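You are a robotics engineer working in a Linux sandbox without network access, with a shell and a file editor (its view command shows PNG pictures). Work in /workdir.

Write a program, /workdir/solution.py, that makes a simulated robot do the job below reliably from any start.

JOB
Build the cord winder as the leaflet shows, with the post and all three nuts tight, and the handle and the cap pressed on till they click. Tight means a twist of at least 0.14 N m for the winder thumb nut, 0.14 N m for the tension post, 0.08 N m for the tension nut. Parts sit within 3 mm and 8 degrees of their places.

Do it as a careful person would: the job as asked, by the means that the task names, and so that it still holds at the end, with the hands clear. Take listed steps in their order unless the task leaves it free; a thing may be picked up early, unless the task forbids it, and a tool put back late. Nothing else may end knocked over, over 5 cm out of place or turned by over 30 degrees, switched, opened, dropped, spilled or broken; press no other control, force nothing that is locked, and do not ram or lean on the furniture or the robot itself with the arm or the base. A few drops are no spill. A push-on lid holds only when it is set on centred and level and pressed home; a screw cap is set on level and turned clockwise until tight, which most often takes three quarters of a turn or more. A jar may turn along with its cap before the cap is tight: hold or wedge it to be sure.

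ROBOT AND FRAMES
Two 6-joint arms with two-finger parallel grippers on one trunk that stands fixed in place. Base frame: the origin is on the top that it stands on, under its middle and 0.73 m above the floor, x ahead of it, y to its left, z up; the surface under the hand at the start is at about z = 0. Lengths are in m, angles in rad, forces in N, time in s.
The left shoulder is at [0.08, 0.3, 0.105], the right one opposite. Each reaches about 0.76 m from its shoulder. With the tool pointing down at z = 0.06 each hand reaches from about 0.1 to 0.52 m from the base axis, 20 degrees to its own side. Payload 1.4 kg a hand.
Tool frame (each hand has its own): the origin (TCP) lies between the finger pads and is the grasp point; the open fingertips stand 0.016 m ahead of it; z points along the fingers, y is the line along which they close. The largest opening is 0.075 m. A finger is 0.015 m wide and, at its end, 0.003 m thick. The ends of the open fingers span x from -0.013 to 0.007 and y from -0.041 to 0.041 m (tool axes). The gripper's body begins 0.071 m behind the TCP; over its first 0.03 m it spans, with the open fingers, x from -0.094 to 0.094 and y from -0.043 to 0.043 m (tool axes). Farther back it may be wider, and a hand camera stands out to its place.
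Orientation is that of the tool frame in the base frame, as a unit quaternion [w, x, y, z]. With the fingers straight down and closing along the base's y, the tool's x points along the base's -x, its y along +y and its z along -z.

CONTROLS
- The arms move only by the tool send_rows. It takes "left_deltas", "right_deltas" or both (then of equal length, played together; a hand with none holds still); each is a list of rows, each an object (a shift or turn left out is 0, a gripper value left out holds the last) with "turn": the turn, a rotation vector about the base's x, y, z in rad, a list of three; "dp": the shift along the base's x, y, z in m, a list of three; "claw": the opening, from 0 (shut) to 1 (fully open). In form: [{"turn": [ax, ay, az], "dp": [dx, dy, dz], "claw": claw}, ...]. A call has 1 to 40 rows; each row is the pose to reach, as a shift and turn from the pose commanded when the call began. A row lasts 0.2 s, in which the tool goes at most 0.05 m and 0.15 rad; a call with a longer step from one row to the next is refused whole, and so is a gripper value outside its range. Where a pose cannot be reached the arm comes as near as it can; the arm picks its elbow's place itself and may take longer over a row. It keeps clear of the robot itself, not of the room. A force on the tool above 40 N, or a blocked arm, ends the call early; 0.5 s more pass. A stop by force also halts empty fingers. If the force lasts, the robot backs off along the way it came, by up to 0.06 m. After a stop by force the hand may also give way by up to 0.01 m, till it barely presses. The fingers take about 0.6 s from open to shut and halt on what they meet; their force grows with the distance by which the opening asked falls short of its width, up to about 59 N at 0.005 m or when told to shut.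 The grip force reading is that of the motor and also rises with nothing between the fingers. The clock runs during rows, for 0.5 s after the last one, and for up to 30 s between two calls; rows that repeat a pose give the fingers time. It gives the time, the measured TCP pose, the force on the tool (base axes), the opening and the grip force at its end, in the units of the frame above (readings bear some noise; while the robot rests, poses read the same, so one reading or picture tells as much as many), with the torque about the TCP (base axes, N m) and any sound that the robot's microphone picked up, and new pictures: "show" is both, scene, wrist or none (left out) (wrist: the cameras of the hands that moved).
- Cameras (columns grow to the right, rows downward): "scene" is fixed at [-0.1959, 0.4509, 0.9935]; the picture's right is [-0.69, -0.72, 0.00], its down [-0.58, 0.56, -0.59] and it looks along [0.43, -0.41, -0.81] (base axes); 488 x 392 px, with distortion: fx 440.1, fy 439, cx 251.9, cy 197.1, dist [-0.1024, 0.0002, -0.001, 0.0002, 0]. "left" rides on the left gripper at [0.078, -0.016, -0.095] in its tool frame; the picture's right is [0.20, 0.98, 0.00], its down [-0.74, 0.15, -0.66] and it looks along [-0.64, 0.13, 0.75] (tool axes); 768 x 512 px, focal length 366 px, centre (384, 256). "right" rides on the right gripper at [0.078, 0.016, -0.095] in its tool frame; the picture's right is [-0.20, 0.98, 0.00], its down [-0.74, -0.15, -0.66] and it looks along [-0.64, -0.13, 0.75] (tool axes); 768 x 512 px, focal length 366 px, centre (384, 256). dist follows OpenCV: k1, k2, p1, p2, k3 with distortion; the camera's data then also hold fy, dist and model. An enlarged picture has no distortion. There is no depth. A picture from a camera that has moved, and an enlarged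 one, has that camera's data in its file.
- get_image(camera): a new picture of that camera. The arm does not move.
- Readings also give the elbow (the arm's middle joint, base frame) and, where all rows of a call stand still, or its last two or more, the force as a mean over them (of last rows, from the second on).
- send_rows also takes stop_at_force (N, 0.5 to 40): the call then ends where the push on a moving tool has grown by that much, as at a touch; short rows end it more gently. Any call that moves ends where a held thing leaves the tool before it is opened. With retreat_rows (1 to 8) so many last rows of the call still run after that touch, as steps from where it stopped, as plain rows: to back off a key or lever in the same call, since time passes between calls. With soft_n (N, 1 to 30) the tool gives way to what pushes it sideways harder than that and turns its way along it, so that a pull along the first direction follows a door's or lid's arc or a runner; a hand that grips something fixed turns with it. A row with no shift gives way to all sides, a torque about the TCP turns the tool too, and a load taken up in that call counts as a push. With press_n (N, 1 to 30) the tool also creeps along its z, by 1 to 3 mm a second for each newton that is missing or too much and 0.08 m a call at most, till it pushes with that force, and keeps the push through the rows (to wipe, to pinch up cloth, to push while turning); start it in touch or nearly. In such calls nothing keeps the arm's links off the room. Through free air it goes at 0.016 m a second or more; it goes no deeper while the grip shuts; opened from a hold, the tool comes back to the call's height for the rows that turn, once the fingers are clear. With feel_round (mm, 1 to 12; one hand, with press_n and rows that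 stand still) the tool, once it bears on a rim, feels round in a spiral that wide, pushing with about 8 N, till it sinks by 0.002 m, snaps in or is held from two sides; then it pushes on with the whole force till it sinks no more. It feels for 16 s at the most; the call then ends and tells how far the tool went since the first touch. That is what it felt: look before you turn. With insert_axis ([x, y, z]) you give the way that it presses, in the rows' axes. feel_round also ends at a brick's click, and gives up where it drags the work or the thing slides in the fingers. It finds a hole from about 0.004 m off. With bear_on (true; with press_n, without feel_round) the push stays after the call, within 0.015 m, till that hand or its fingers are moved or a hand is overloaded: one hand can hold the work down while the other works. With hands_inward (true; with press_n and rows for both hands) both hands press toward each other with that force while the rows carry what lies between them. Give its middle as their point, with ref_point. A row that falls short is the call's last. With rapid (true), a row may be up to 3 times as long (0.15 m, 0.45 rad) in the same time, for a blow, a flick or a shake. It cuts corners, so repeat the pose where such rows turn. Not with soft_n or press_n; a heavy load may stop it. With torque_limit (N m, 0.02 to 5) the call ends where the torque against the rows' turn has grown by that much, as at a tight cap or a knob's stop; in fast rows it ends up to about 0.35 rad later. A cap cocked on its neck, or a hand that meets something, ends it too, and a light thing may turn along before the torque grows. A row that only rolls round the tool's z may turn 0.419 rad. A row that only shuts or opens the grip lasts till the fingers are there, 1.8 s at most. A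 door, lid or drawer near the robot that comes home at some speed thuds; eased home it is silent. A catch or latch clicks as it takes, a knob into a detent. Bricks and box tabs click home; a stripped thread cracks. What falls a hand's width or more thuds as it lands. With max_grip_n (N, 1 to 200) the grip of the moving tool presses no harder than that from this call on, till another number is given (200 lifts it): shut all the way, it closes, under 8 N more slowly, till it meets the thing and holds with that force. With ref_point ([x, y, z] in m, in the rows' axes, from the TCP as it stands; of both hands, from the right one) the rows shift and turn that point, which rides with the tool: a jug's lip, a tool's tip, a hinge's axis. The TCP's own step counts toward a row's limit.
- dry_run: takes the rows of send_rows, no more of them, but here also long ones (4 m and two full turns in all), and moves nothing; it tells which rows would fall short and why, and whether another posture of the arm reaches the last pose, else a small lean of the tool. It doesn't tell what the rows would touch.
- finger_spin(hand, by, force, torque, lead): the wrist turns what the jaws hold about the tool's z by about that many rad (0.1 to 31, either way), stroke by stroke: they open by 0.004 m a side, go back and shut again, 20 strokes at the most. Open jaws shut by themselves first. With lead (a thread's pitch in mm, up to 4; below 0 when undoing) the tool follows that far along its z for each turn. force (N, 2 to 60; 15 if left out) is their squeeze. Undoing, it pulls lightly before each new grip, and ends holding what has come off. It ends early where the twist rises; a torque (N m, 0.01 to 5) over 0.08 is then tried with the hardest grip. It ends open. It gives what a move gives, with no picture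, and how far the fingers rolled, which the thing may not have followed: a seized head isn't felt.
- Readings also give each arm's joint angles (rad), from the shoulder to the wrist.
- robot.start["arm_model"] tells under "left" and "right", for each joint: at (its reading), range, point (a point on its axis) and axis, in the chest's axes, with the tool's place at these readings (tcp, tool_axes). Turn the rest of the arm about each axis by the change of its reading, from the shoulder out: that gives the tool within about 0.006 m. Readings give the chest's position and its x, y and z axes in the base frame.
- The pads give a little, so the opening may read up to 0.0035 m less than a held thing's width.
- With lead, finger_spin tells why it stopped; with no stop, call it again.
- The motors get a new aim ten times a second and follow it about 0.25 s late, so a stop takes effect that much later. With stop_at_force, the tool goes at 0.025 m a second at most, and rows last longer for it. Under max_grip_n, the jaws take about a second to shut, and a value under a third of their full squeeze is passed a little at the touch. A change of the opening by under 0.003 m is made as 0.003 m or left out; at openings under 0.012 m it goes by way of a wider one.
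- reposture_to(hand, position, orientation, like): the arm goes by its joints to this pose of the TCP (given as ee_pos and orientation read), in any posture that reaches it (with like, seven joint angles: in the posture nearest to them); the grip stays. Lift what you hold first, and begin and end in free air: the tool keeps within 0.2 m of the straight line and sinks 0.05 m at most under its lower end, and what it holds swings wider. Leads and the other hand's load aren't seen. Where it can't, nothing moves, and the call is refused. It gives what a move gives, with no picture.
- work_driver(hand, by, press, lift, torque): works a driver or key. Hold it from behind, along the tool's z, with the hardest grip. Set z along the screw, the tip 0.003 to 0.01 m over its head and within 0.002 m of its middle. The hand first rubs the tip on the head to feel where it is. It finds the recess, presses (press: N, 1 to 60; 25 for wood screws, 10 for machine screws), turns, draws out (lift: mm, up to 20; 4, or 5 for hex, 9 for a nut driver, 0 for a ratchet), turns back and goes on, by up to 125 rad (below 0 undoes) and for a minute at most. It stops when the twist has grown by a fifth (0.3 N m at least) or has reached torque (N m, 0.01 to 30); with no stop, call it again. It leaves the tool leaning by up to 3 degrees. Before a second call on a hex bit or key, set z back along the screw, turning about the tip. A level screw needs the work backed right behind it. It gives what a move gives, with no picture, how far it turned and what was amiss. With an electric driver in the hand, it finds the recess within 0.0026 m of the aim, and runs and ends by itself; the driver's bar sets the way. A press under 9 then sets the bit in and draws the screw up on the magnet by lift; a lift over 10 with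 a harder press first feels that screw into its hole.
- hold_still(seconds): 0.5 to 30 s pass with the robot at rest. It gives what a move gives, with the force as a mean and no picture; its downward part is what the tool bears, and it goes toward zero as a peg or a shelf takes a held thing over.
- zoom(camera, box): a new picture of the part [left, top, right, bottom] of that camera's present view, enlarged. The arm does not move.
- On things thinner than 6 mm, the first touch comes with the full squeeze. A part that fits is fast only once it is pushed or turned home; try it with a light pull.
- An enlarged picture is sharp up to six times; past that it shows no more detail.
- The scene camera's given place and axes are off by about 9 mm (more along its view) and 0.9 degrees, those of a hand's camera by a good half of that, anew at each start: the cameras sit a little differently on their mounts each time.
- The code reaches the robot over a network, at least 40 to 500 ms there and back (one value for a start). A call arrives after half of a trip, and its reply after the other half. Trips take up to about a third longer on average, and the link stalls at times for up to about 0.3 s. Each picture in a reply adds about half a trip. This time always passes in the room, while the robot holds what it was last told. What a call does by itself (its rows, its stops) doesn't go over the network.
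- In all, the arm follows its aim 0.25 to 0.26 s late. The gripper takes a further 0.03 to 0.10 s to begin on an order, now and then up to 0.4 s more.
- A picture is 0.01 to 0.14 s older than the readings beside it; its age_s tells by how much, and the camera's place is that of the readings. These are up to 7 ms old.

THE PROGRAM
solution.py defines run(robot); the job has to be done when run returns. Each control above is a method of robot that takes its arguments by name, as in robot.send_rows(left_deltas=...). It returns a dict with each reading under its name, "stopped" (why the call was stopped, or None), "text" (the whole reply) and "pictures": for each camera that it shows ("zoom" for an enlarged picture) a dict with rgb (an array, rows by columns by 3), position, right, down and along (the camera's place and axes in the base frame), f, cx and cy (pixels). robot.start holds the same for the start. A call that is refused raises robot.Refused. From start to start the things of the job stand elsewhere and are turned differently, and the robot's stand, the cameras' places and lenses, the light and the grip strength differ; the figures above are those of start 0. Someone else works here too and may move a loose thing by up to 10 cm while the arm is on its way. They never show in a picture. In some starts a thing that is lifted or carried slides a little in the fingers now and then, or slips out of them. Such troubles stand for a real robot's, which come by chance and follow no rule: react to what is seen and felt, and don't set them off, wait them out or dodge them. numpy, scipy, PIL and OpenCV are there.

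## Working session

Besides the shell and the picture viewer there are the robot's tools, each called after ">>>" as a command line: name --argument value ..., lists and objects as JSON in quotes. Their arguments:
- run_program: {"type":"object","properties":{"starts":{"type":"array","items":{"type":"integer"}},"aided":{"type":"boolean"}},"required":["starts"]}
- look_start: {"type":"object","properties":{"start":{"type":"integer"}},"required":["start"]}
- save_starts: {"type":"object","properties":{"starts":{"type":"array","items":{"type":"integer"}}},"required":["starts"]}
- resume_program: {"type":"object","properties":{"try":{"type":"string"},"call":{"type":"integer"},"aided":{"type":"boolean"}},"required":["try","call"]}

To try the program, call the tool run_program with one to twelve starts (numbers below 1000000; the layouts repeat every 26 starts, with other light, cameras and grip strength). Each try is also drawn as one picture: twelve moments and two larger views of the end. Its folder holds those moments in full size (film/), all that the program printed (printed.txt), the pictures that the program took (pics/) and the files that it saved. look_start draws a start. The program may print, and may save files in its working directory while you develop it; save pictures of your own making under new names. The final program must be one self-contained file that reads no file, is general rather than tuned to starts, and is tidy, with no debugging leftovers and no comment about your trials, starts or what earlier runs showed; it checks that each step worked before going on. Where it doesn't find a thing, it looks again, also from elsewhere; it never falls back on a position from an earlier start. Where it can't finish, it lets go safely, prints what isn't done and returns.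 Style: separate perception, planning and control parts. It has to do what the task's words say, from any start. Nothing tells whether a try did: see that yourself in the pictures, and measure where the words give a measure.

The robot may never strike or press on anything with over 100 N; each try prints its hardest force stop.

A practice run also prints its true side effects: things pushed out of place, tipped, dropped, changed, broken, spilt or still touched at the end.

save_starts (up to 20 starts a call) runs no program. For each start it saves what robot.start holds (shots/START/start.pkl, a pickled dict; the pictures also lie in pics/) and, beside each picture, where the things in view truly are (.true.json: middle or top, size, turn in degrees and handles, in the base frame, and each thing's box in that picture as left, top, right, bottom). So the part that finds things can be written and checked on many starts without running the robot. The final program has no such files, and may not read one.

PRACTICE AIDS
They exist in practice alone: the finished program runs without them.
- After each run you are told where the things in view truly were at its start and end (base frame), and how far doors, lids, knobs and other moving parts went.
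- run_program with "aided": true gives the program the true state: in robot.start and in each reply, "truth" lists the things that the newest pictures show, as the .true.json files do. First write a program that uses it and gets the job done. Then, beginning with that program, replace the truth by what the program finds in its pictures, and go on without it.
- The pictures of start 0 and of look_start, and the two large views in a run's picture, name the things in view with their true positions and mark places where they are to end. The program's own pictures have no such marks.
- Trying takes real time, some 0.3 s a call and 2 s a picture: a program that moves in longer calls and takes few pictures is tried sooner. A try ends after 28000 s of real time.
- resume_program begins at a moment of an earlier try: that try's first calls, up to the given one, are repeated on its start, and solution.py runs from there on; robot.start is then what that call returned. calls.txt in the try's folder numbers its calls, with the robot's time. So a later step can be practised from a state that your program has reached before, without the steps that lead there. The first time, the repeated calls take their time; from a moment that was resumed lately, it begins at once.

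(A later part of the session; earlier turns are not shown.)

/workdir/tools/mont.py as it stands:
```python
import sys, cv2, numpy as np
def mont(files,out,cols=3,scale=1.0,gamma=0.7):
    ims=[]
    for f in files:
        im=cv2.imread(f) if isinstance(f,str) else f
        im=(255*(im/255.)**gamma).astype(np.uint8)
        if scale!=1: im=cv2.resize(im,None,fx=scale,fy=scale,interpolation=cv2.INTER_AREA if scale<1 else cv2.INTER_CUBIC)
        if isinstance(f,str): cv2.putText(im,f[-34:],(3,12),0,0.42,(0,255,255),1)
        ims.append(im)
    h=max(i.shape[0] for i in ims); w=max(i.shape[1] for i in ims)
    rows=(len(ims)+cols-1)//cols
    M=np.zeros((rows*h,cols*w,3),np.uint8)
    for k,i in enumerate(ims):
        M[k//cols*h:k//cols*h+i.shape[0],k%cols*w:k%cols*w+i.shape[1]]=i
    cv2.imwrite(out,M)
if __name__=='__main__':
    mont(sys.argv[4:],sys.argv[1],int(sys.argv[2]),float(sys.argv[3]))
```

View /workdir/runs/003_start5/film.png

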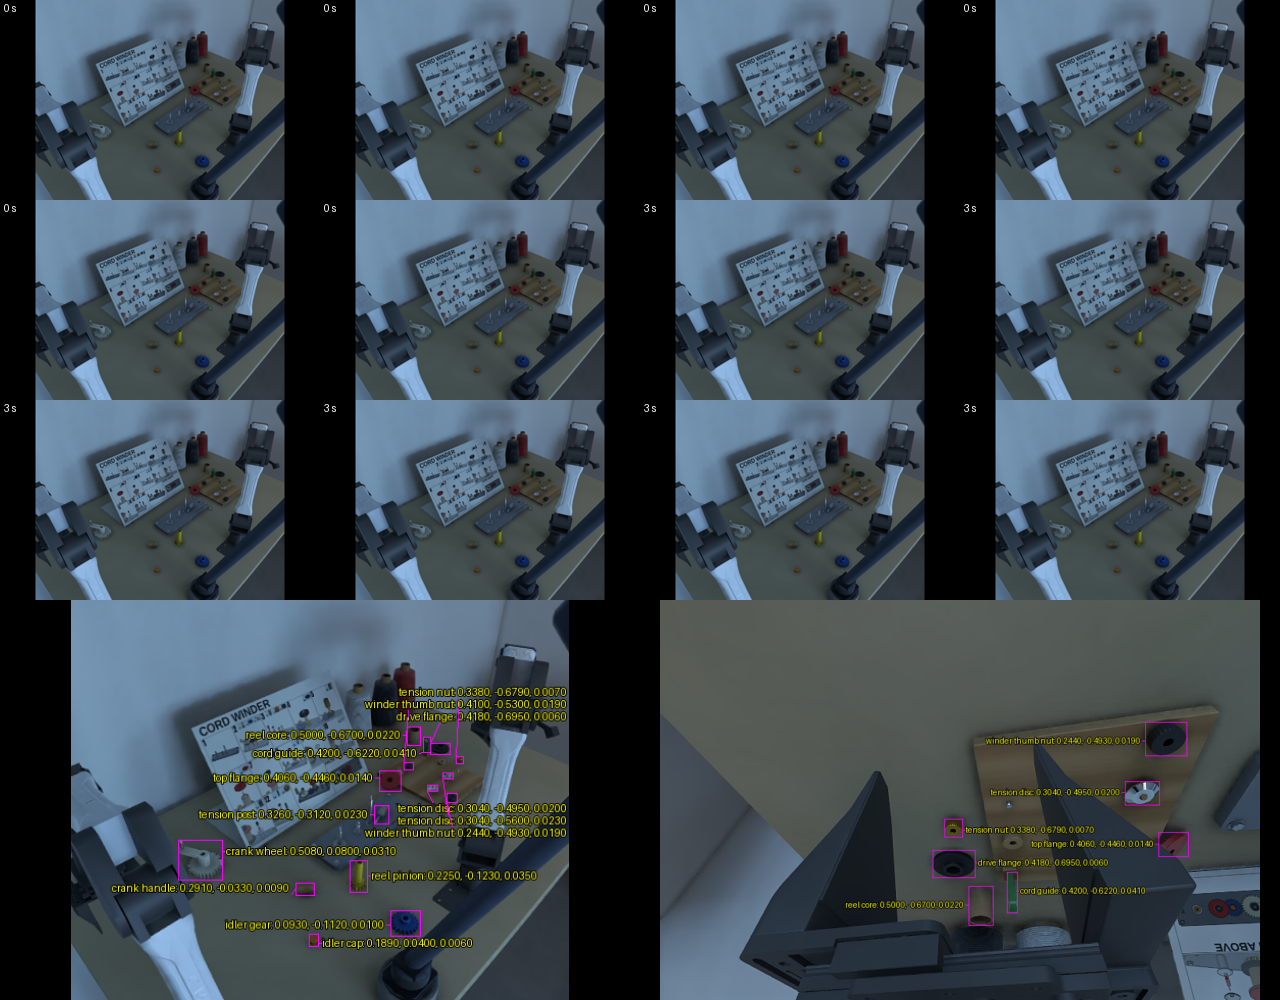

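```bash
cd /workdir; python3 tools/mont.py v/a.png 2 1.8 runs/003_start5/pics/00{2,3,4,5}_zoom.png;  python3 tools/mont.py v/b.png 2 1.8 runs/003_start5/pics/00{6,7,8,9}_zoom.png
```

```text
(no output)
```

View /workdir/v/a.png

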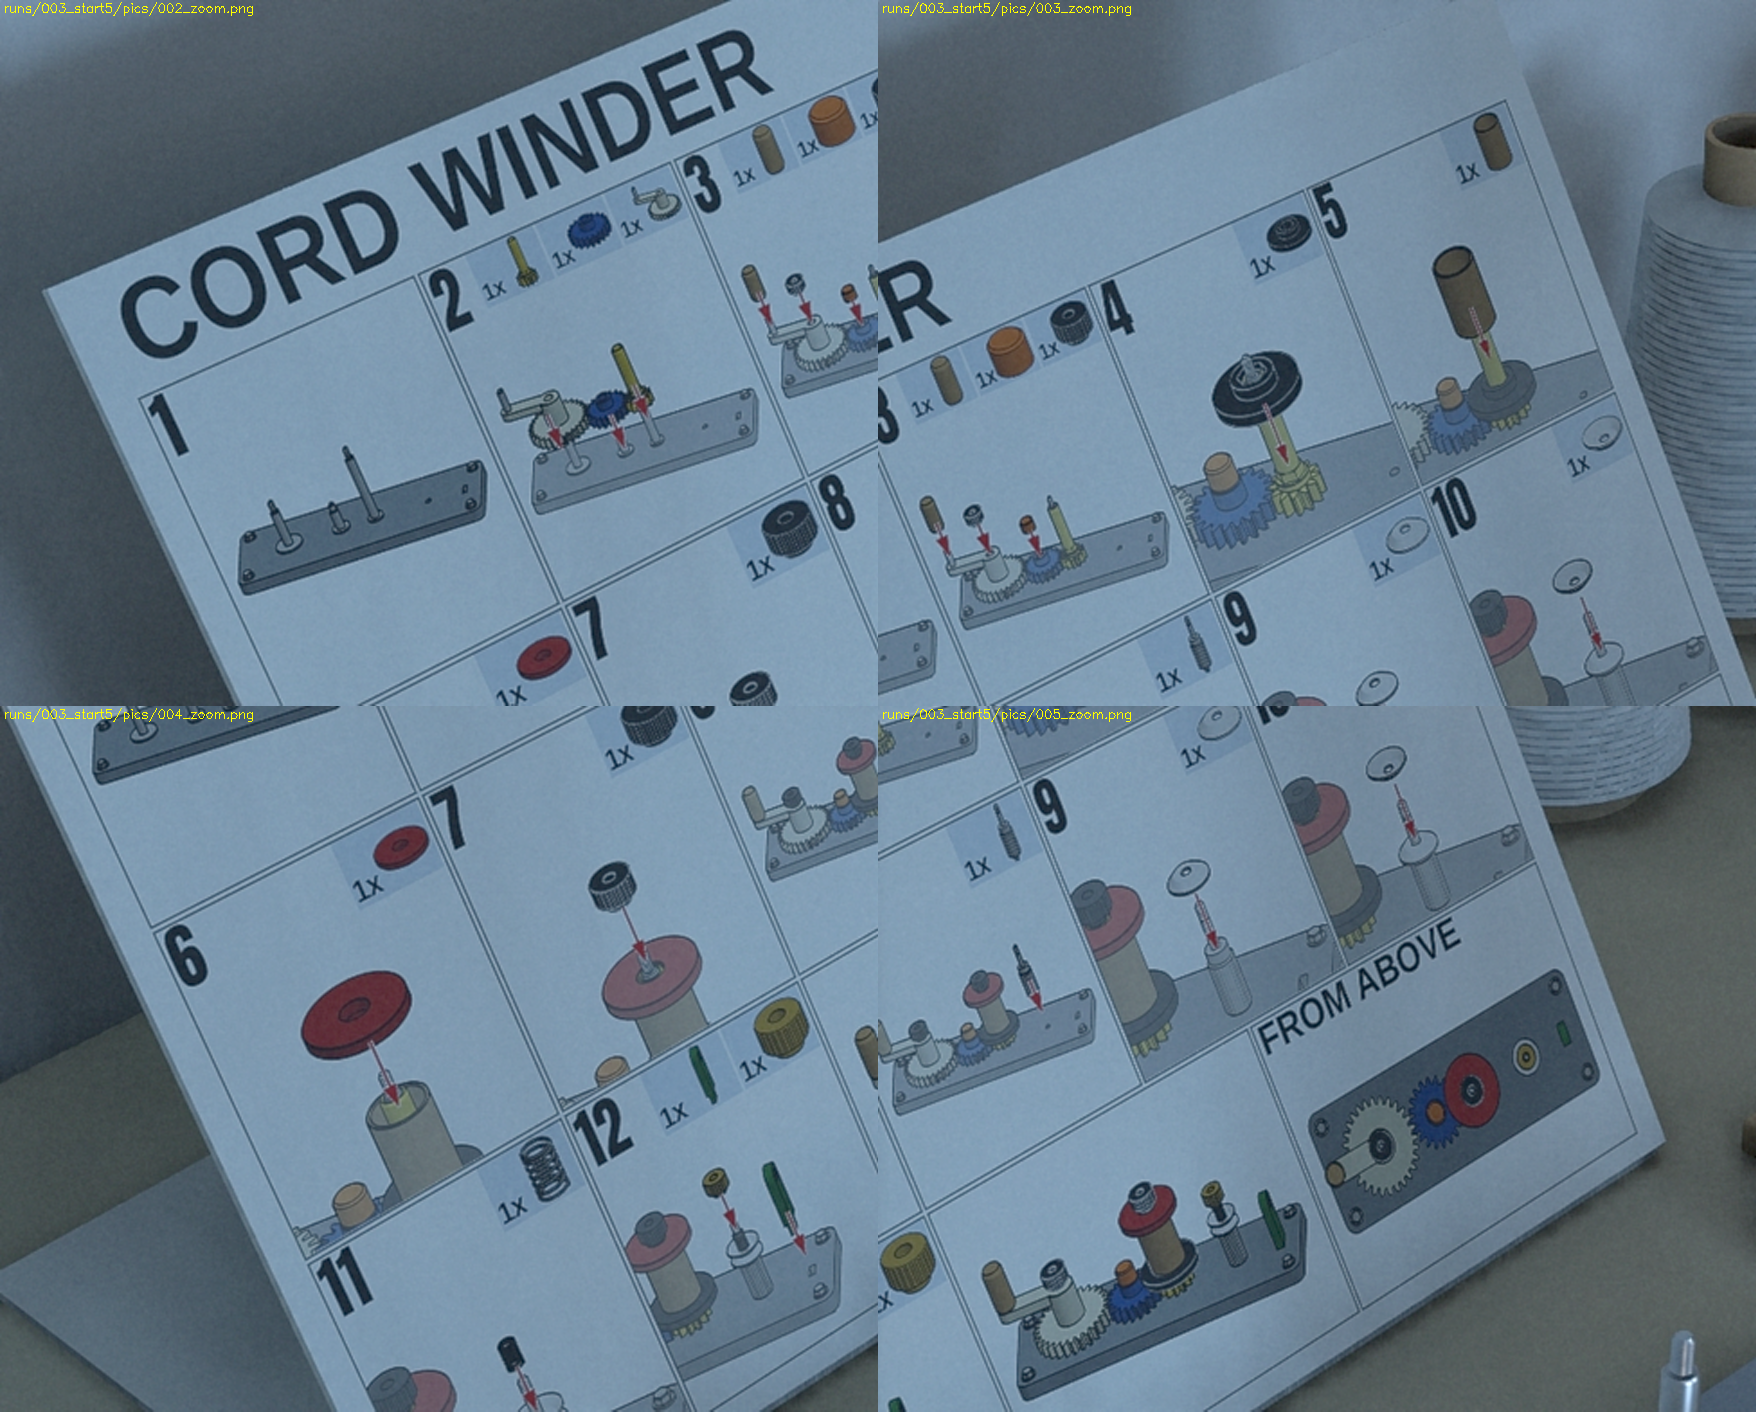

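View /workdir/v/b.png

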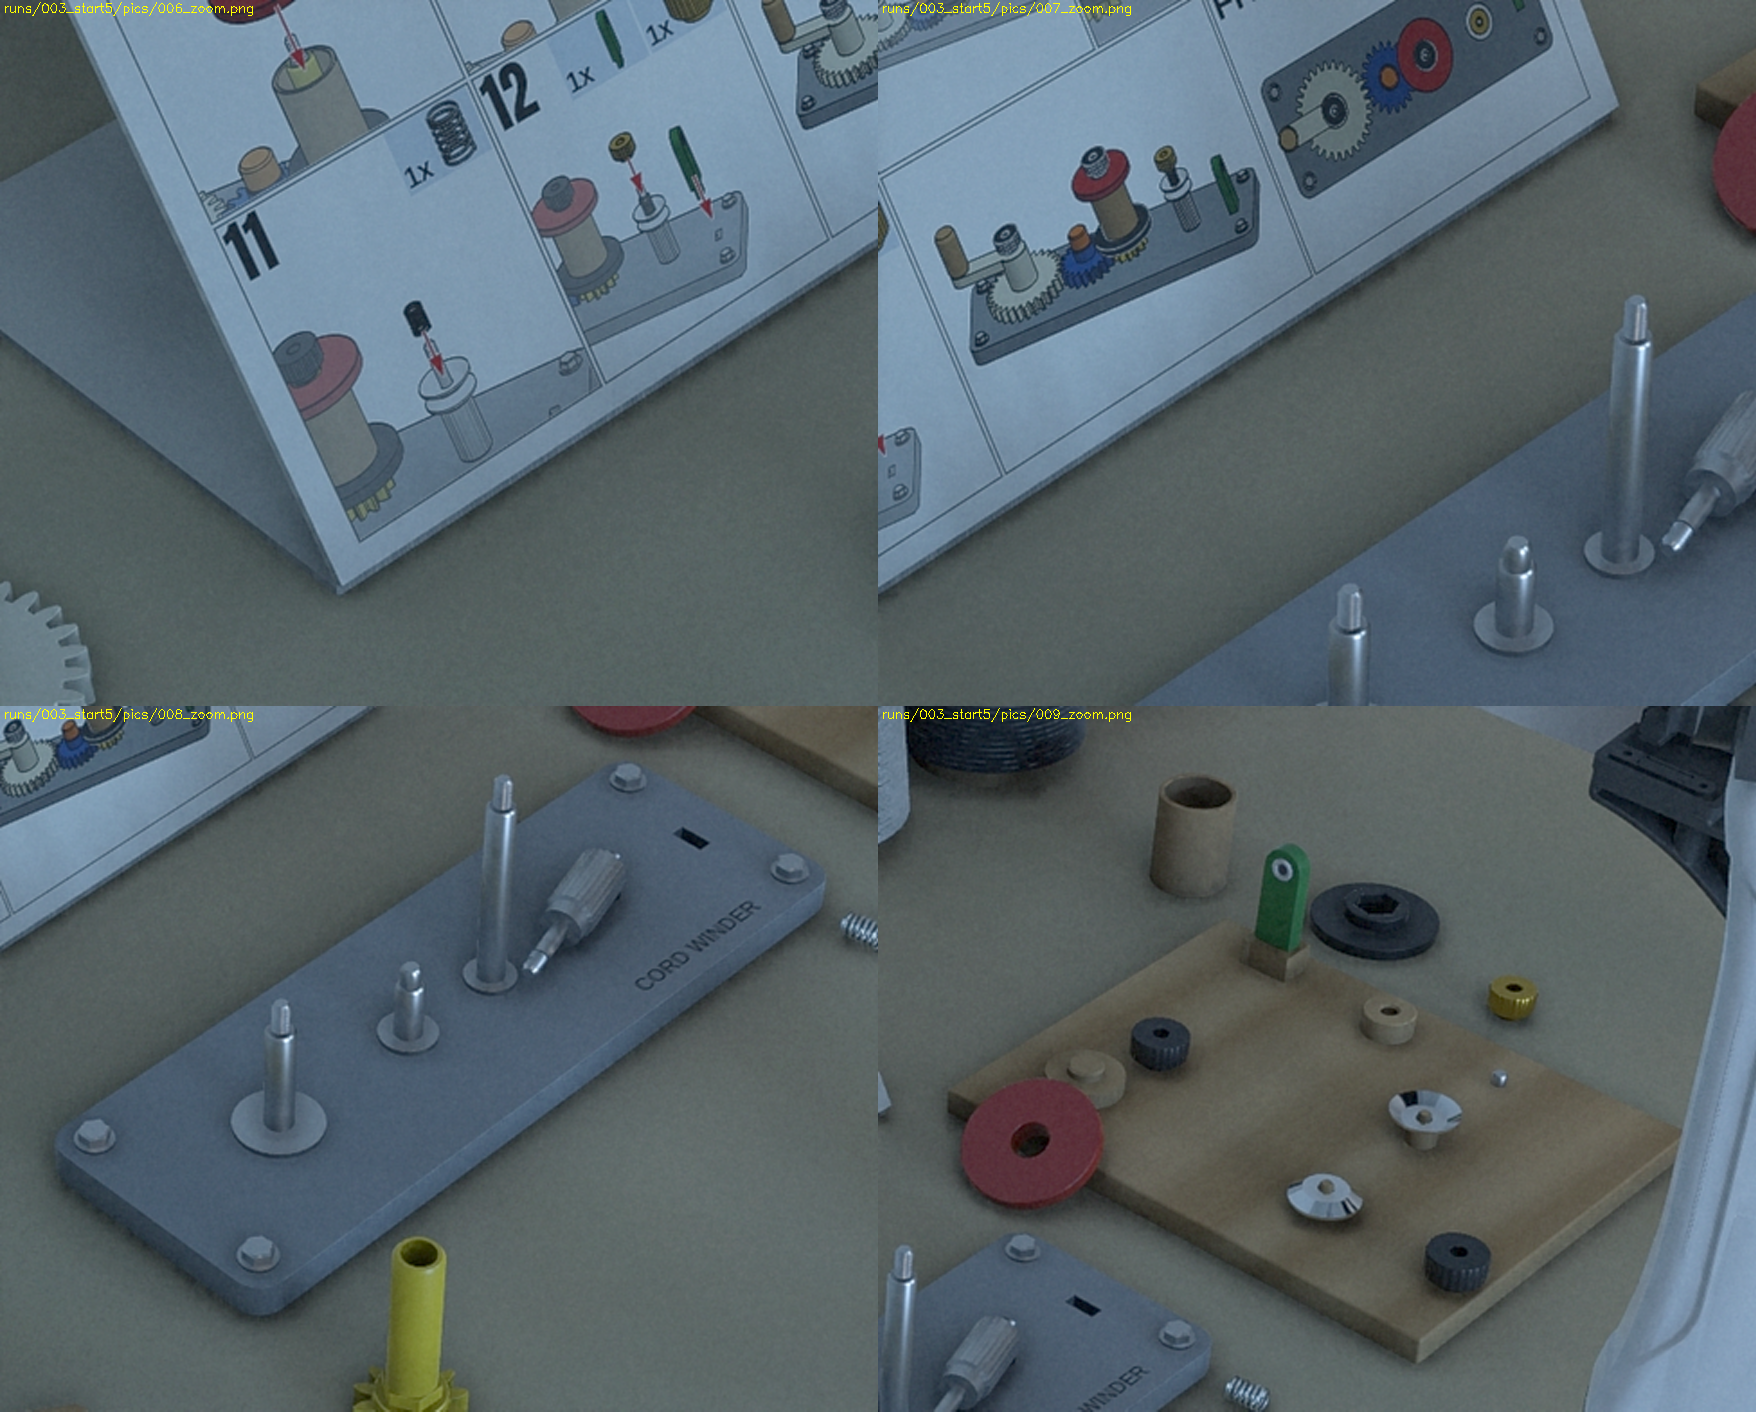

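```bash
cd /workdir; cat > solution.py <<'E'
import time, os, sys, numpy as np
def run(robot):
    print(os.getcwd(), os.cpu_count(), os.path.exists('/workdir/tools'), sys.path[:3])
    t=time.time()
    def show(tag,r):
        nonlocal t
        print('---',tag,'real %.1f'%(time.time()-t)); t=time.time()
        print('\n'.join(l for l in r['text'].split('\n') if not l.startswith(('left_','chest'))))
    show('dry',robot.dry_run(right_deltas=[{'dp':[0,0,0.4]}]))
    show('dry',robot.dry_run(right_deltas=[{'dp':[0,0,0.04]}]))
    show('up',robot.send_rows(right_deltas=[{'dp':[-0.01*i,0.01*i,0.005*i]} for i in range(1,13)]))
    show('hold',robot.hold_still(seconds=2))
    for k in range(6):
        show('x1',robot.send_rows(right_deltas=[{'dp':[0.001,0,0]}]))
    for k in range(8):
        show('x-1',robot.send_rows(right_deltas=[{'dp':[-0.001,0,0]}]))
    show('hold',robot.hold_still(seconds=20))
    show('pic',robot.get_image(camera='right'))
    show('zoom',robot.zoom(camera='right',box=[200,100,500,300]))
    show('grip',robot.send_rows(right_deltas=[{'claw':0}],show='wrist'))
    show('grip',robot.send_rows(right_deltas=[{'claw':0.3}],show='wrist'))
E
```

```text
(no output)
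```

>>> run_program --starts '[0]'

```text
start 0: the program ran to its end; ended at 46 s after 23 calls; force stops 0; side effects: none; picture: runs/004_start0/film.png
truly, at the start (base frame, m): crank wheel middle [0.36, 0.375, 0.031], turned 93.0 degrees; idler gear middle [0.113, 0.041, 0.01], turned -129.0 degrees; reel pinion middle [0.378, -0.035, 0.035], turned 163.0 degrees; drive flange middle [0.37, -0.268, 0.006], turned -70.0 degrees; tension disc middle [0.254, -0.345, 0.02], turned -90.0 degrees; tension disc middle [0.254, -0.41, 0.023], turned -90.0 degrees; cord guide middle [0.37, -0.472, 0.041], turned -90.0 degrees; idler cap middle [0.297, 0.078, 0.006], turned -105.0 degrees; crank handle middle [0.137, 0.191, 0.009], turned -176.0 degrees; winder thumb nut middle [0.432, -0.392, 0.007], turned 179.0 degrees; tension post middle [0.192, -0.563, 0.009], turned -130.0 degrees; tension nut middle [0.19, -0.183, 0.007], turned 134.0 degrees; winder parts board middle [0.295, -0.398, 0.013], turned -90.0 degrees; cord winder leaflet middle [0.541, -0.149, 0.133], turned -86.0 degrees; cord cone middle [0.6, -0.43, 0.083], turned -90.0 degrees; cord cone middle [0.59, -0.545, 0.083], turned -90.0 degrees
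truly, at the end (base frame, m): crank wheel middle [0.36, 0.375, 0.031], turned 93.0 degrees; idler gear middle [0.113, 0.041, 0.01], turned -129.0 degrees; reel pinion middle [0.378, -0.035, 0.035], turned 163.0 degrees; drive flange middle [0.37, -0.268, 0.006], turned -70.0 degrees; top flange middle [0.295, -0.6, 0.006], turned 131.0 degrees; tension disc middle [0.254, -0.345, 0.02], turned -90.0 degrees; tension disc middle [0.254, -0.41, 0.023], turned -90.0 degrees; cord guide middle [0.37, -0.472, 0.041], turned -90.0 degrees; winder thumb nut middle [0.236, -0.456, 0.019], turned -66.0 degrees; idler cap middle [0.297, 0.078, 0.006], turned -105.0 degrees; crank handle middle [0.137, 0.191, 0.009], turned -176.0 degrees; winder thumb nut middle [0.432, -0.392, 0.007], turned 179.0 degrees; tension nut middle [0.19, -0.183, 0.007], turned 134.0 degrees; cord winder leaflet middle [0.541, -0.149, 0.133], turned -86.0 degrees; winder parts board middle [0.295, -0.398, 0.013], turned -90.0 degrees; cord cone middle [0.6, -0.43, 0.083], turned -90.0 degrees
ientation: [-0.014, -0.005, 1.0, 0.003]
right_contact_force: [1.5, 0.3, 1.1]
right_moment: [0.0, -0.01, 0.03]
right_finger_gap: 0.0749
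right_finger_force: 0.0
right_joint angles: [0.408, 0.117, 0.0, 1.52, 1.529, 1.555, 0.398]
right_elbow: [0.107, -0.2801, 0.3671]
right joints allow a turn about the tool's z of: [1.396, -2.443]
--- x-1 real 0.5
clock: 20.3
right_ee_pos: [0.2836, -0.1819, 0.1717]
right_orientation: [-0.015, -0.005, 1.0, 0.003]
right_contact_force: [1.8, 0.2, 0.7]
right_moment: [-0.01, 0.02, 0.05]
right_finger_gap: 0.0749
right_finger_force: 0.1
right_joint angles: [0.408, 0.115, 0.0, 1.524, 1.529, 1.555, 0.398]
right_elbow: [0.1059, -0.28, 0.367]
right joints allow a turn about the tool's z of: [1.396, -2.443]
--- x-1 real 0.4
clock: 21.3
right_ee_pos: [0.2826, -0.1823, 0.1719]
right_orientation: [-0.014, -0.005, 1.0, 0.003]
right_contact_force: [2.2, 0.5, 1.6]
right_moment: [0.0, 0.02, -0.01]
right_finger_gap: 0.0749
right_finger_force: 0.0
right_joint angles: [0.408, 0.11, 0.0, 1.527, 1.529, 1.555, 0.398]
right_elbow: [0.1051, -0.2811, 0.3672]
right joints allow a turn about the tool's z of: [1.396, -2.443]
--- hold real 8.4
clock: 42.2
right_ee_pos: [0.2825, -0.1824, 0.1719]
right_orientation: [-0.015, -0.005, 1.0, 0.003]
right_contact_force: [2.1, 0.4, 0.0]
right_mean force: [1.82, 0.38, 0.91]
right_moment: [-0.04, 0.0, 0.01]
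right_finger_gap: 0.0749
right_finger_force: 0.1
right_joint angles: [0.408, 0.11, 0.0, 1.527, 1.529, 1.555, 0.398]
right_elbow: [0.1051, -0.2811, 0.3672]
--- pic real 0.8
taken
--- zoom real 0.6
2.56 times; it has an f, cx and cy of its own
--- grip real 1.1
clock: 44.6
right_ee_pos: [0.2818, -0.1817, 0.1728]
right_orientation: [-0.014, -0.005, 1.0, 0.003]
right_contact_force: [1.5, -0.1, 1.3]
right_mean force: [1.19, 0.18, 0.46]
right_moment: [-0.01, 0.0, -0.05]
right_finger_gap: 0.0
right_finger_force: 43.0
right_joint angles: [0.41, 0.108, 0.0, 1.527, 1.531, 1.555, 0.401]
right_elbow: [0.104, -0.2811, 0.3679]
right joints allow a turn about the tool's z of: [1.396, -2.443]
--- grip real 1.0
clock: 46.0
right_ee_pos: [0.2818, -0.1817, 0.1728]
right_orientation: [-0.014, -0.005, 1.0, 0.003]
right_contact_force: [0.6, -0.6, 0.0]
right_mean force: [0.6, -0.37, 0.33]
right_moment: [0.02, -0.01, -0.01]
right_finger_gap: 0.0221
right_finger_force: 0.0
right_joint angles: [0.41, 0.108, 0.0, 1.527, 1.531, 1.555, 0.401]
right_elbow: [0.104, -0.2811, 0.3679]
right joints allow a turn about the tool's z of: [1.396, -2.443]
```

```bash
cd /workdir; ls runs; grep -v -e elbow -e moment -e finger_force runs/004_start0/printed.txt | cut -c1-300 | awk '/^---/{printf "\n%s",$0;next}{printf " | %s",$0}' | sed 's/right_//g'
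```

```text
002_start1
003_start5
004_start0
--- dry real 0.2 | right hand would fall short: row 1 (row 1: joint 4 at its end (1 is at the shoulder); short by 0.375 m and 0.0 rad; no clear posture reaches the last pose from here)
--- dry real 0.2 | right hand would fall short: row 1 (row 1: joint 4 at its end (1 is at the shoulder); short by 0.015 m and 0.0 rad; no clear posture reaches the last pose from here; it does with the tool turned by [0.192, -0.192, 0.0] rad about the base axes)
--- up real 1.5 | clock: 3.8 | ee_pos: [0.2864, -0.1808, 0.1715] | orientation: [-0.015, -0.005, 1.0, 0.003] | contact_force: [3.1, 1.1, 1.4] | finger_gap: 0.0749 | joint angles: [0.408, 0.126, 0.0, 1.511, 1.529, 1.555, 0.398] | right hand out of reach, approached as far as the arm can: row 12 (row 12: joint 4 at its end (1 is at the shoulder); short by 0.008 m and 0.0 rad) | right joints allow a turn about the tool's z of: [1.571, -2.618]
--- hold real 1.1 | clock: 6.7 | ee_pos: [0.2864, -0.1808, 0.1715] | orientation: [-0.015, -0.005, 1.0, 0.003] | contact_force: [1.9, 0.3, 0.8] | mean force: [1.67, 0.42, 0.84] | finger_gap: 0.0749 | joint angles: [0.408, 0.126, 0.0, 1.511, 1.529, 1.555, 0.398]
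--- x1 real 0.6 | clock: 7.7 | ee_pos: [0.2864, -0.1808, 0.1715] | orientation: [-0.015, -0.005, 1.0, 0.003] | contact_force: [2.1, 1.2, 1.0] | finger_gap: 0.0749 | joint angles: [0.408, 0.126, 0.0, 1.511, 1.529, 1.555, 0.398] | right joints allow a turn about the tool's z of: [1.571, -2.618]
--- x1 real 0.5 | clock: 8.8 | ee_pos: [0.2866, -0.1813, 0.1715] | orientation: [-0.014, -0.005, 1.0, 0.002] | contact_force: [3.4, 1.5, 1.6] | finger_gap: 0.0749 | joint angles: [0.407, 0.126, 0.0, 1.513, 1.527, 1.557, 0.396] | right joints allow a turn about the tool's z of: [1.571, -2.618]
--- x1 real 0.5 | clock: 9.8 | ee_pos: [0.2861, -0.1813, 0.1715] | orientation: [-0.015, -0.004, 1.0, 0.002] | contact_force: [0.4, 0.3, -0.2] | finger_gap: 0.0749 | joint angles: [0.407, 0.126, 0.0, 1.513, 1.531, 1.555, 0.396] | right joints allow a turn about the tool's z of: [1.571, -2.618]
--- x1 real 0.4 | clock: 10.8 | ee_pos: [0.2862, -0.1812, 0.1714] | orientation: [-0.015, -0.004, 1.0, 0.002] | contact_force: [0.4, 0.0, -0.4] | finger_gap: 0.0749 | joint angles: [0.407, 0.126, 0.0, 1.513, 1.529, 1.555, 0.398] | right joints allow a turn about the tool's z of: [1.571, -2.443]
--- x1 real 0.5 | clock: 11.9 | ee_pos: [0.2865, -0.1814, 0.1713] | orientation: [-0.015, -0.004, 1.0, 0.002] | contact_force: [-0.7, -0.6, -0.1] | finger_gap: 0.0749 | joint angles: [0.407, 0.126, 0.0, 1.513, 1.529, 1.555, 0.396] | right joints allow a turn about the tool's z of: [1.571, -2.618]
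--- x1 real 0.6 | clock: 13.0 | ee_pos: [0.2864, -0.1814, 0.1714] | orientation: [-0.015, -0.004, 1.0, 0.002] | contact_force: [-0.2, -0.9, -0.5] | finger_gap: 0.0749 | joint angles: [0.407, 0.126, 0.0, 1.513, 1.529, 1.555, 0.396] | right joints allow a turn about the tool's z of: [1.745, -2.618]
--- x-1 real 0.5 | clock: 14.0 | ee_pos: [0.2864, -0.1814, 0.1714] | orientation: [-0.015, -0.004, 1.0, 0.002] | contact_force: [0.3, 0.4, -1.1] | finger_gap: 0.0749 | joint angles: [0.407, 0.126, 0.0, 1.513, 1.529, 1.555, 0.396] | right joints allow a turn about the tool's z of: [1.745, -2.618]
--- x-1 real 0.5 | clock: 15.1 | ee_pos: [0.2863, -0.1816, 0.1715] | orientation: [-0.015, -0.004, 1.0, 0.002] | contact_force: [-0.6, 0.0, 0.6] | finger_gap: 0.0749 | joint angles: [0.405, 0.126, 0.0, 1.513, 1.529, 1.555, 0.396] | right joints allow a turn about the tool's z of: [1.571, -2.443]
--- x-1 real 0.5 | clock: 16.1 | ee_pos: [0.2862, -0.1812, 0.1715] | orientation: [-0.015, -0.004, 1.0, 0.002] | contact_force: [0.7, 0.3, 0.1] | finger_gap: 0.0749 | joint angles: [0.407, 0.126, 0.0, 1.513, 1.529, 1.555, 0.398] | right joints allow a turn about the tool's z of: [1.571, -2.443]
--- x-1 real 0.4 | clock: 17.1 | ee_pos: [0.2861, -0.1812, 0.1715] | orientation: [-0.015, -0.005, 1.0, 0.002] | contact_force: [1.2, 0.8, 0.7] | finger_gap: 0.0749 | joint angles: [0.407, 0.126, 0.0, 1.513, 1.529, 1.555, 0.398] | right joints allow a turn about the tool's z of: [1.571, -2.443]
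--- x-1 real 0.6 | clock: 18.2 | ee_pos: [0.2859, -0.181, 0.1722] | orientation: [-0.014, -0.005, 1.0, 0.003] | contact_force: [1.6, -0.2, 1.1] | finger_gap: 0.0749 | joint angles: [0.408, 0.122, 0.0, 1.513, 1.529, 1.555, 0.398] | right joints allow a turn about the tool's z of: [1.396, -2.443]
--- x-1 real 0.5 | clock: 19.2 | ee_pos: [0.2842, -0.1817, 0.1719] | orientation: [-0.014, -0.005, 1.0, 0.003] | contact_force: [1.5, 0.3, 1.1] | finger_gap: 0.0749 | joint angles: [0.408, 0.117, 0.0, 1.52, 1.529, 1.555, 0.398] | right joints allow a turn about the tool's z of: [1.396, -2.443]
--- x-1 real 0.5 | clock: 20.3 | ee_pos: [0.2836, -0.1819, 0.1717] | orientation: [-0.015, -0.005, 1.0, 0.003] | contact_force: [1.8, 0.2, 0.7] | finger_gap: 0.0749 | joint angles: [0.408, 0.115, 0.0, 1.524, 1.529, 1.555, 0.398] | right joints allow a turn about the tool's z of: [1.396, -2.443]
--- x-1 real 0.4 | clock: 21.3 | ee_pos: [0.2826, -0.1823, 0.1719] | orientation: [-0.014, -0.005, 1.0, 0.003] | contact_force: [2.2, 0.5, 1.6] | finger_gap: 0.0749 | joint angles: [0.408, 0.11, 0.0, 1.527, 1.529, 1.555, 0.398] | right joints allow a turn about the tool's z of: [1.396, -2.443]
--- hold real 8.4 | clock: 42.2 | ee_pos: [0.2825, -0.1824, 0.1719] | orientation: [-0.015, -0.005, 1.0, 0.003] | contact_force: [2.1, 0.4, 0.0] | mean force: [1.82, 0.38, 0.91] | finger_gap: 0.0749 | joint angles: [0.408, 0.11, 0.0, 1.527, 1.529, 1.555, 0.398]
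--- pic real 0.8 | taken
--- zoom real 0.6 | 2.56 times; it has an f, cx and cy of its own
--- grip real 1.1 | clock: 44.6 | ee_pos: [0.2818, -0.1817, 0.1728] | orientation: [-0.014, -0.005, 1.0, 0.003] | contact_force: [1.5, -0.1, 1.3] | mean force: [1.19, 0.18, 0.46] | finger_gap: 0.0 | joint angles: [0.41, 0.108, 0.0, 1.527, 1.531, 1.555, 0.401] | right joints allow a turn about the tool's z of: [1.396, -2.443]
--- grip real 1.0 | clock: 46.0 | ee_pos: [0.2818, -0.1817, 0.1728] | orientation: [-0.014, -0.005, 1.0, 0.003] | contact_force: [0.6, -0.6, 0.0] | mean force: [0.6, -0.37, 0.33] | finger_gap: 0.0221 | joint angles: [0.41, 0.108, 0.0, 1.527, 1.531, 1.555, 0.401] | right joints allow a turn about the tool's z of: [1.396, -2.443]
```

```bash
cd /workdir; cat > tools/kin0.py <<'E'
import pickle, numpy as np
from scipy.spatial.transform import Rotation as Rot
np.set_printoptions(precision=4,suppress=True,linewidth=150)
for s in (0,1,3,5):
  d=pickle.load(open(f'/workdir/shots/{s}/start.pkl','rb'))
  for side in ('left','right'):
    m=d['arm_model'][side]
    idx=[0,1,3,4,5,6]
    P=np.array(m['point'])[idx]; A=np.array(m['axis'])[idx]; at=np.array(m['at'])[idx]
    A/=np.linalg.norm(A,axis=1)[:,None]
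    q=np.array([0,0,np.pi/2,np.pi/2,np.pi/2,0])
    R=np.eye(3); t=np.zeros(3); Ps=[];As=[]
    for i in range(6):
        Ps.append(R@P[i]+t); As.append(R@A[i])
        Ri=Rot.from_rotvec(A[i]*(q[i]-at[i])).as_matrix()
        t=t+R@(P[i]-Ri@P[i]); R=R@Ri
    print(s,side,np.array(Ps)[:,[0,2]].ravel(), R@np.array(m['tcp'])+t)
    if s==0: print(np.array(As)); print(R@np.array(m['tool_axes']).T)
E
python3 tools/kin0.py; ls runs/004_start0/pics;  python3 tools/mont.py v/a.png 2 1 runs/004_start0/pics/00[1-9]*.png
```

```text
0 left [ 0.06   -0.0409  0.08    0.      0.08    0.264   0.3249  0.324   0.3644  0.2501  0.325   0.2147] [0.281  0.3001 0.0837]
[[ 0.      0.     -1.    ]
 [-0.0001  1.      0.    ]
 [-0.0001  1.      0.    ]
 [-0.0001  1.      0.    ]
 [ 1.      0.0001 -0.    ]
 [ 0.0001 -0.0001  1.    ]]
[[-1.      0.     -0.0001]
 [-0.0001  1.      0.0001]
 [ 0.      0.0001 -1.    ]]
0 right [ 0.06   -0.0409  0.08    0.      0.0801  0.264   0.325   0.324   0.3645  0.25    0.325   0.2147] [ 0.281  -0.3     0.0837]
[[ 0.      0.      1.    ]
 [-0.0001  1.      0.    ]
 [-0.0001  1.     -0.    ]
 [-0.0001  1.      0.    ]
 [-1.     -0.0001  0.0001]
 [-0.0001  0.     -1.    ]]
[[-1.     -0.     -0.0001]
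 [ 0.      1.      0.    ]
 [ 0.0001  0.     -1.    ]]
1 left [ 0.06   -0.0409  0.08    0.      0.08    0.2641  0.325   0.3241  0.3645  0.25    0.325   0.2147] [0.281  0.3    0.0837]
1 right [ 0.06   -0.0409  0.08    0.      0.08    0.264   0.325   0.3241  0.3644  0.25    0.325   0.2147] [ 0.281  -0.3     0.0837]
3 left [ 0.06   -0.0409  0.08   -0.      0.08    0.2641  0.325   0.324   0.3645  0.25    0.325   0.2147] [0.281  0.3    0.0837]
3 right [ 0.06   -0.0409  0.08    0.      0.08    0.264   0.325   0.324   0.3645  0.25    0.325   0.2147] [ 0.281  -0.2999  0.0838]
5 left [ 0.06   -0.0409  0.08    0.      0.08    0.2641  0.325   0.3241  0.3645  0.25    0.325   0.2147] [0.281  0.3    0.0837]
5 right [ 0.06   -0.0409  0.08    0.      0.0799  0.264   0.325   0.324   0.3645  0.25    0.325   0.2147] [ 0.2811 -0.3     0.0838]
000_left.json
000_left.png
000_right.json
000_right.png
000_scene.json
000_scene.png
024_right.json
024_right.png
025_zoom.json
025_zoom.png
026_right.json
026_right.png
027_right.json
027_right.png[ WARN:0@0.036] global loadsave.cpp:275 findDecoder imread_('runs/004_start0/pics/00[1-9]*.png'): can't open/read file: check file path/integrity
Traceback (most recent call last):
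  File "/workdir/tools/mont.py", line 17, in <module>
    mont(sys.argv[4:],sys.argv[1],int(sys.argv[2]),float(sys.argv[3]))
    ~~~~^^^^^^^^^^^^^^^^^^^^^^^^^^^^^^^^^^^^^^^^^^^^^^^^^^^^^^^^^^^^^^
  File "/workdir/tools/mont.py", line 6, in mont
    im=(255*(im/255.)**gamma).astype(np.uint8)
             ~~^~~~~
TypeError: unsupported operand type(s) for /: 'NoneType' and 'float'
```

View /workdir/v/a.png

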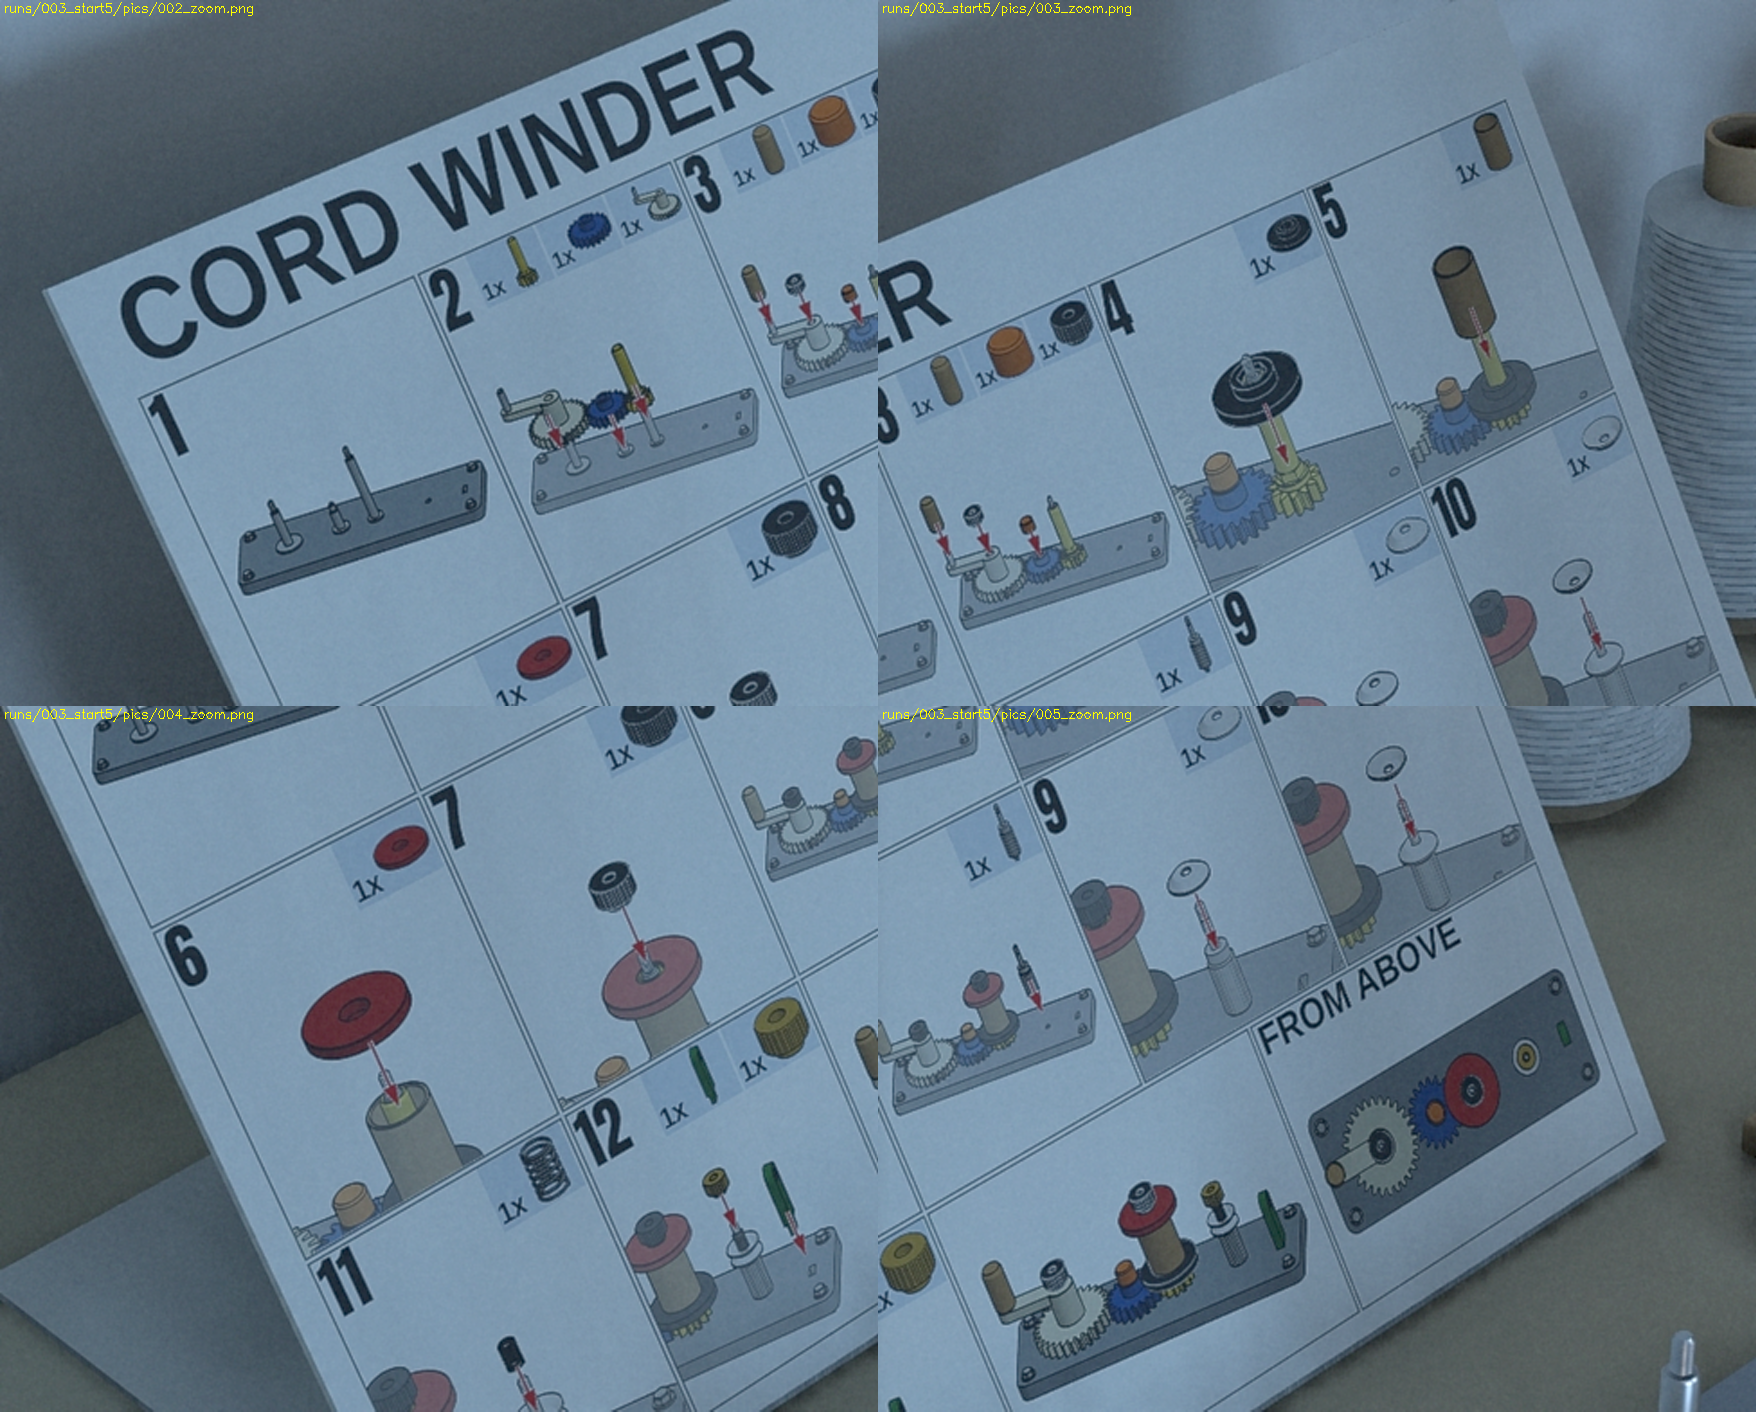

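```bash
cd /workdir; python3 tools/mont.py v/a.png 2 0.9 runs/004_start0/pics/02*.png
```

```text
(no output)
```

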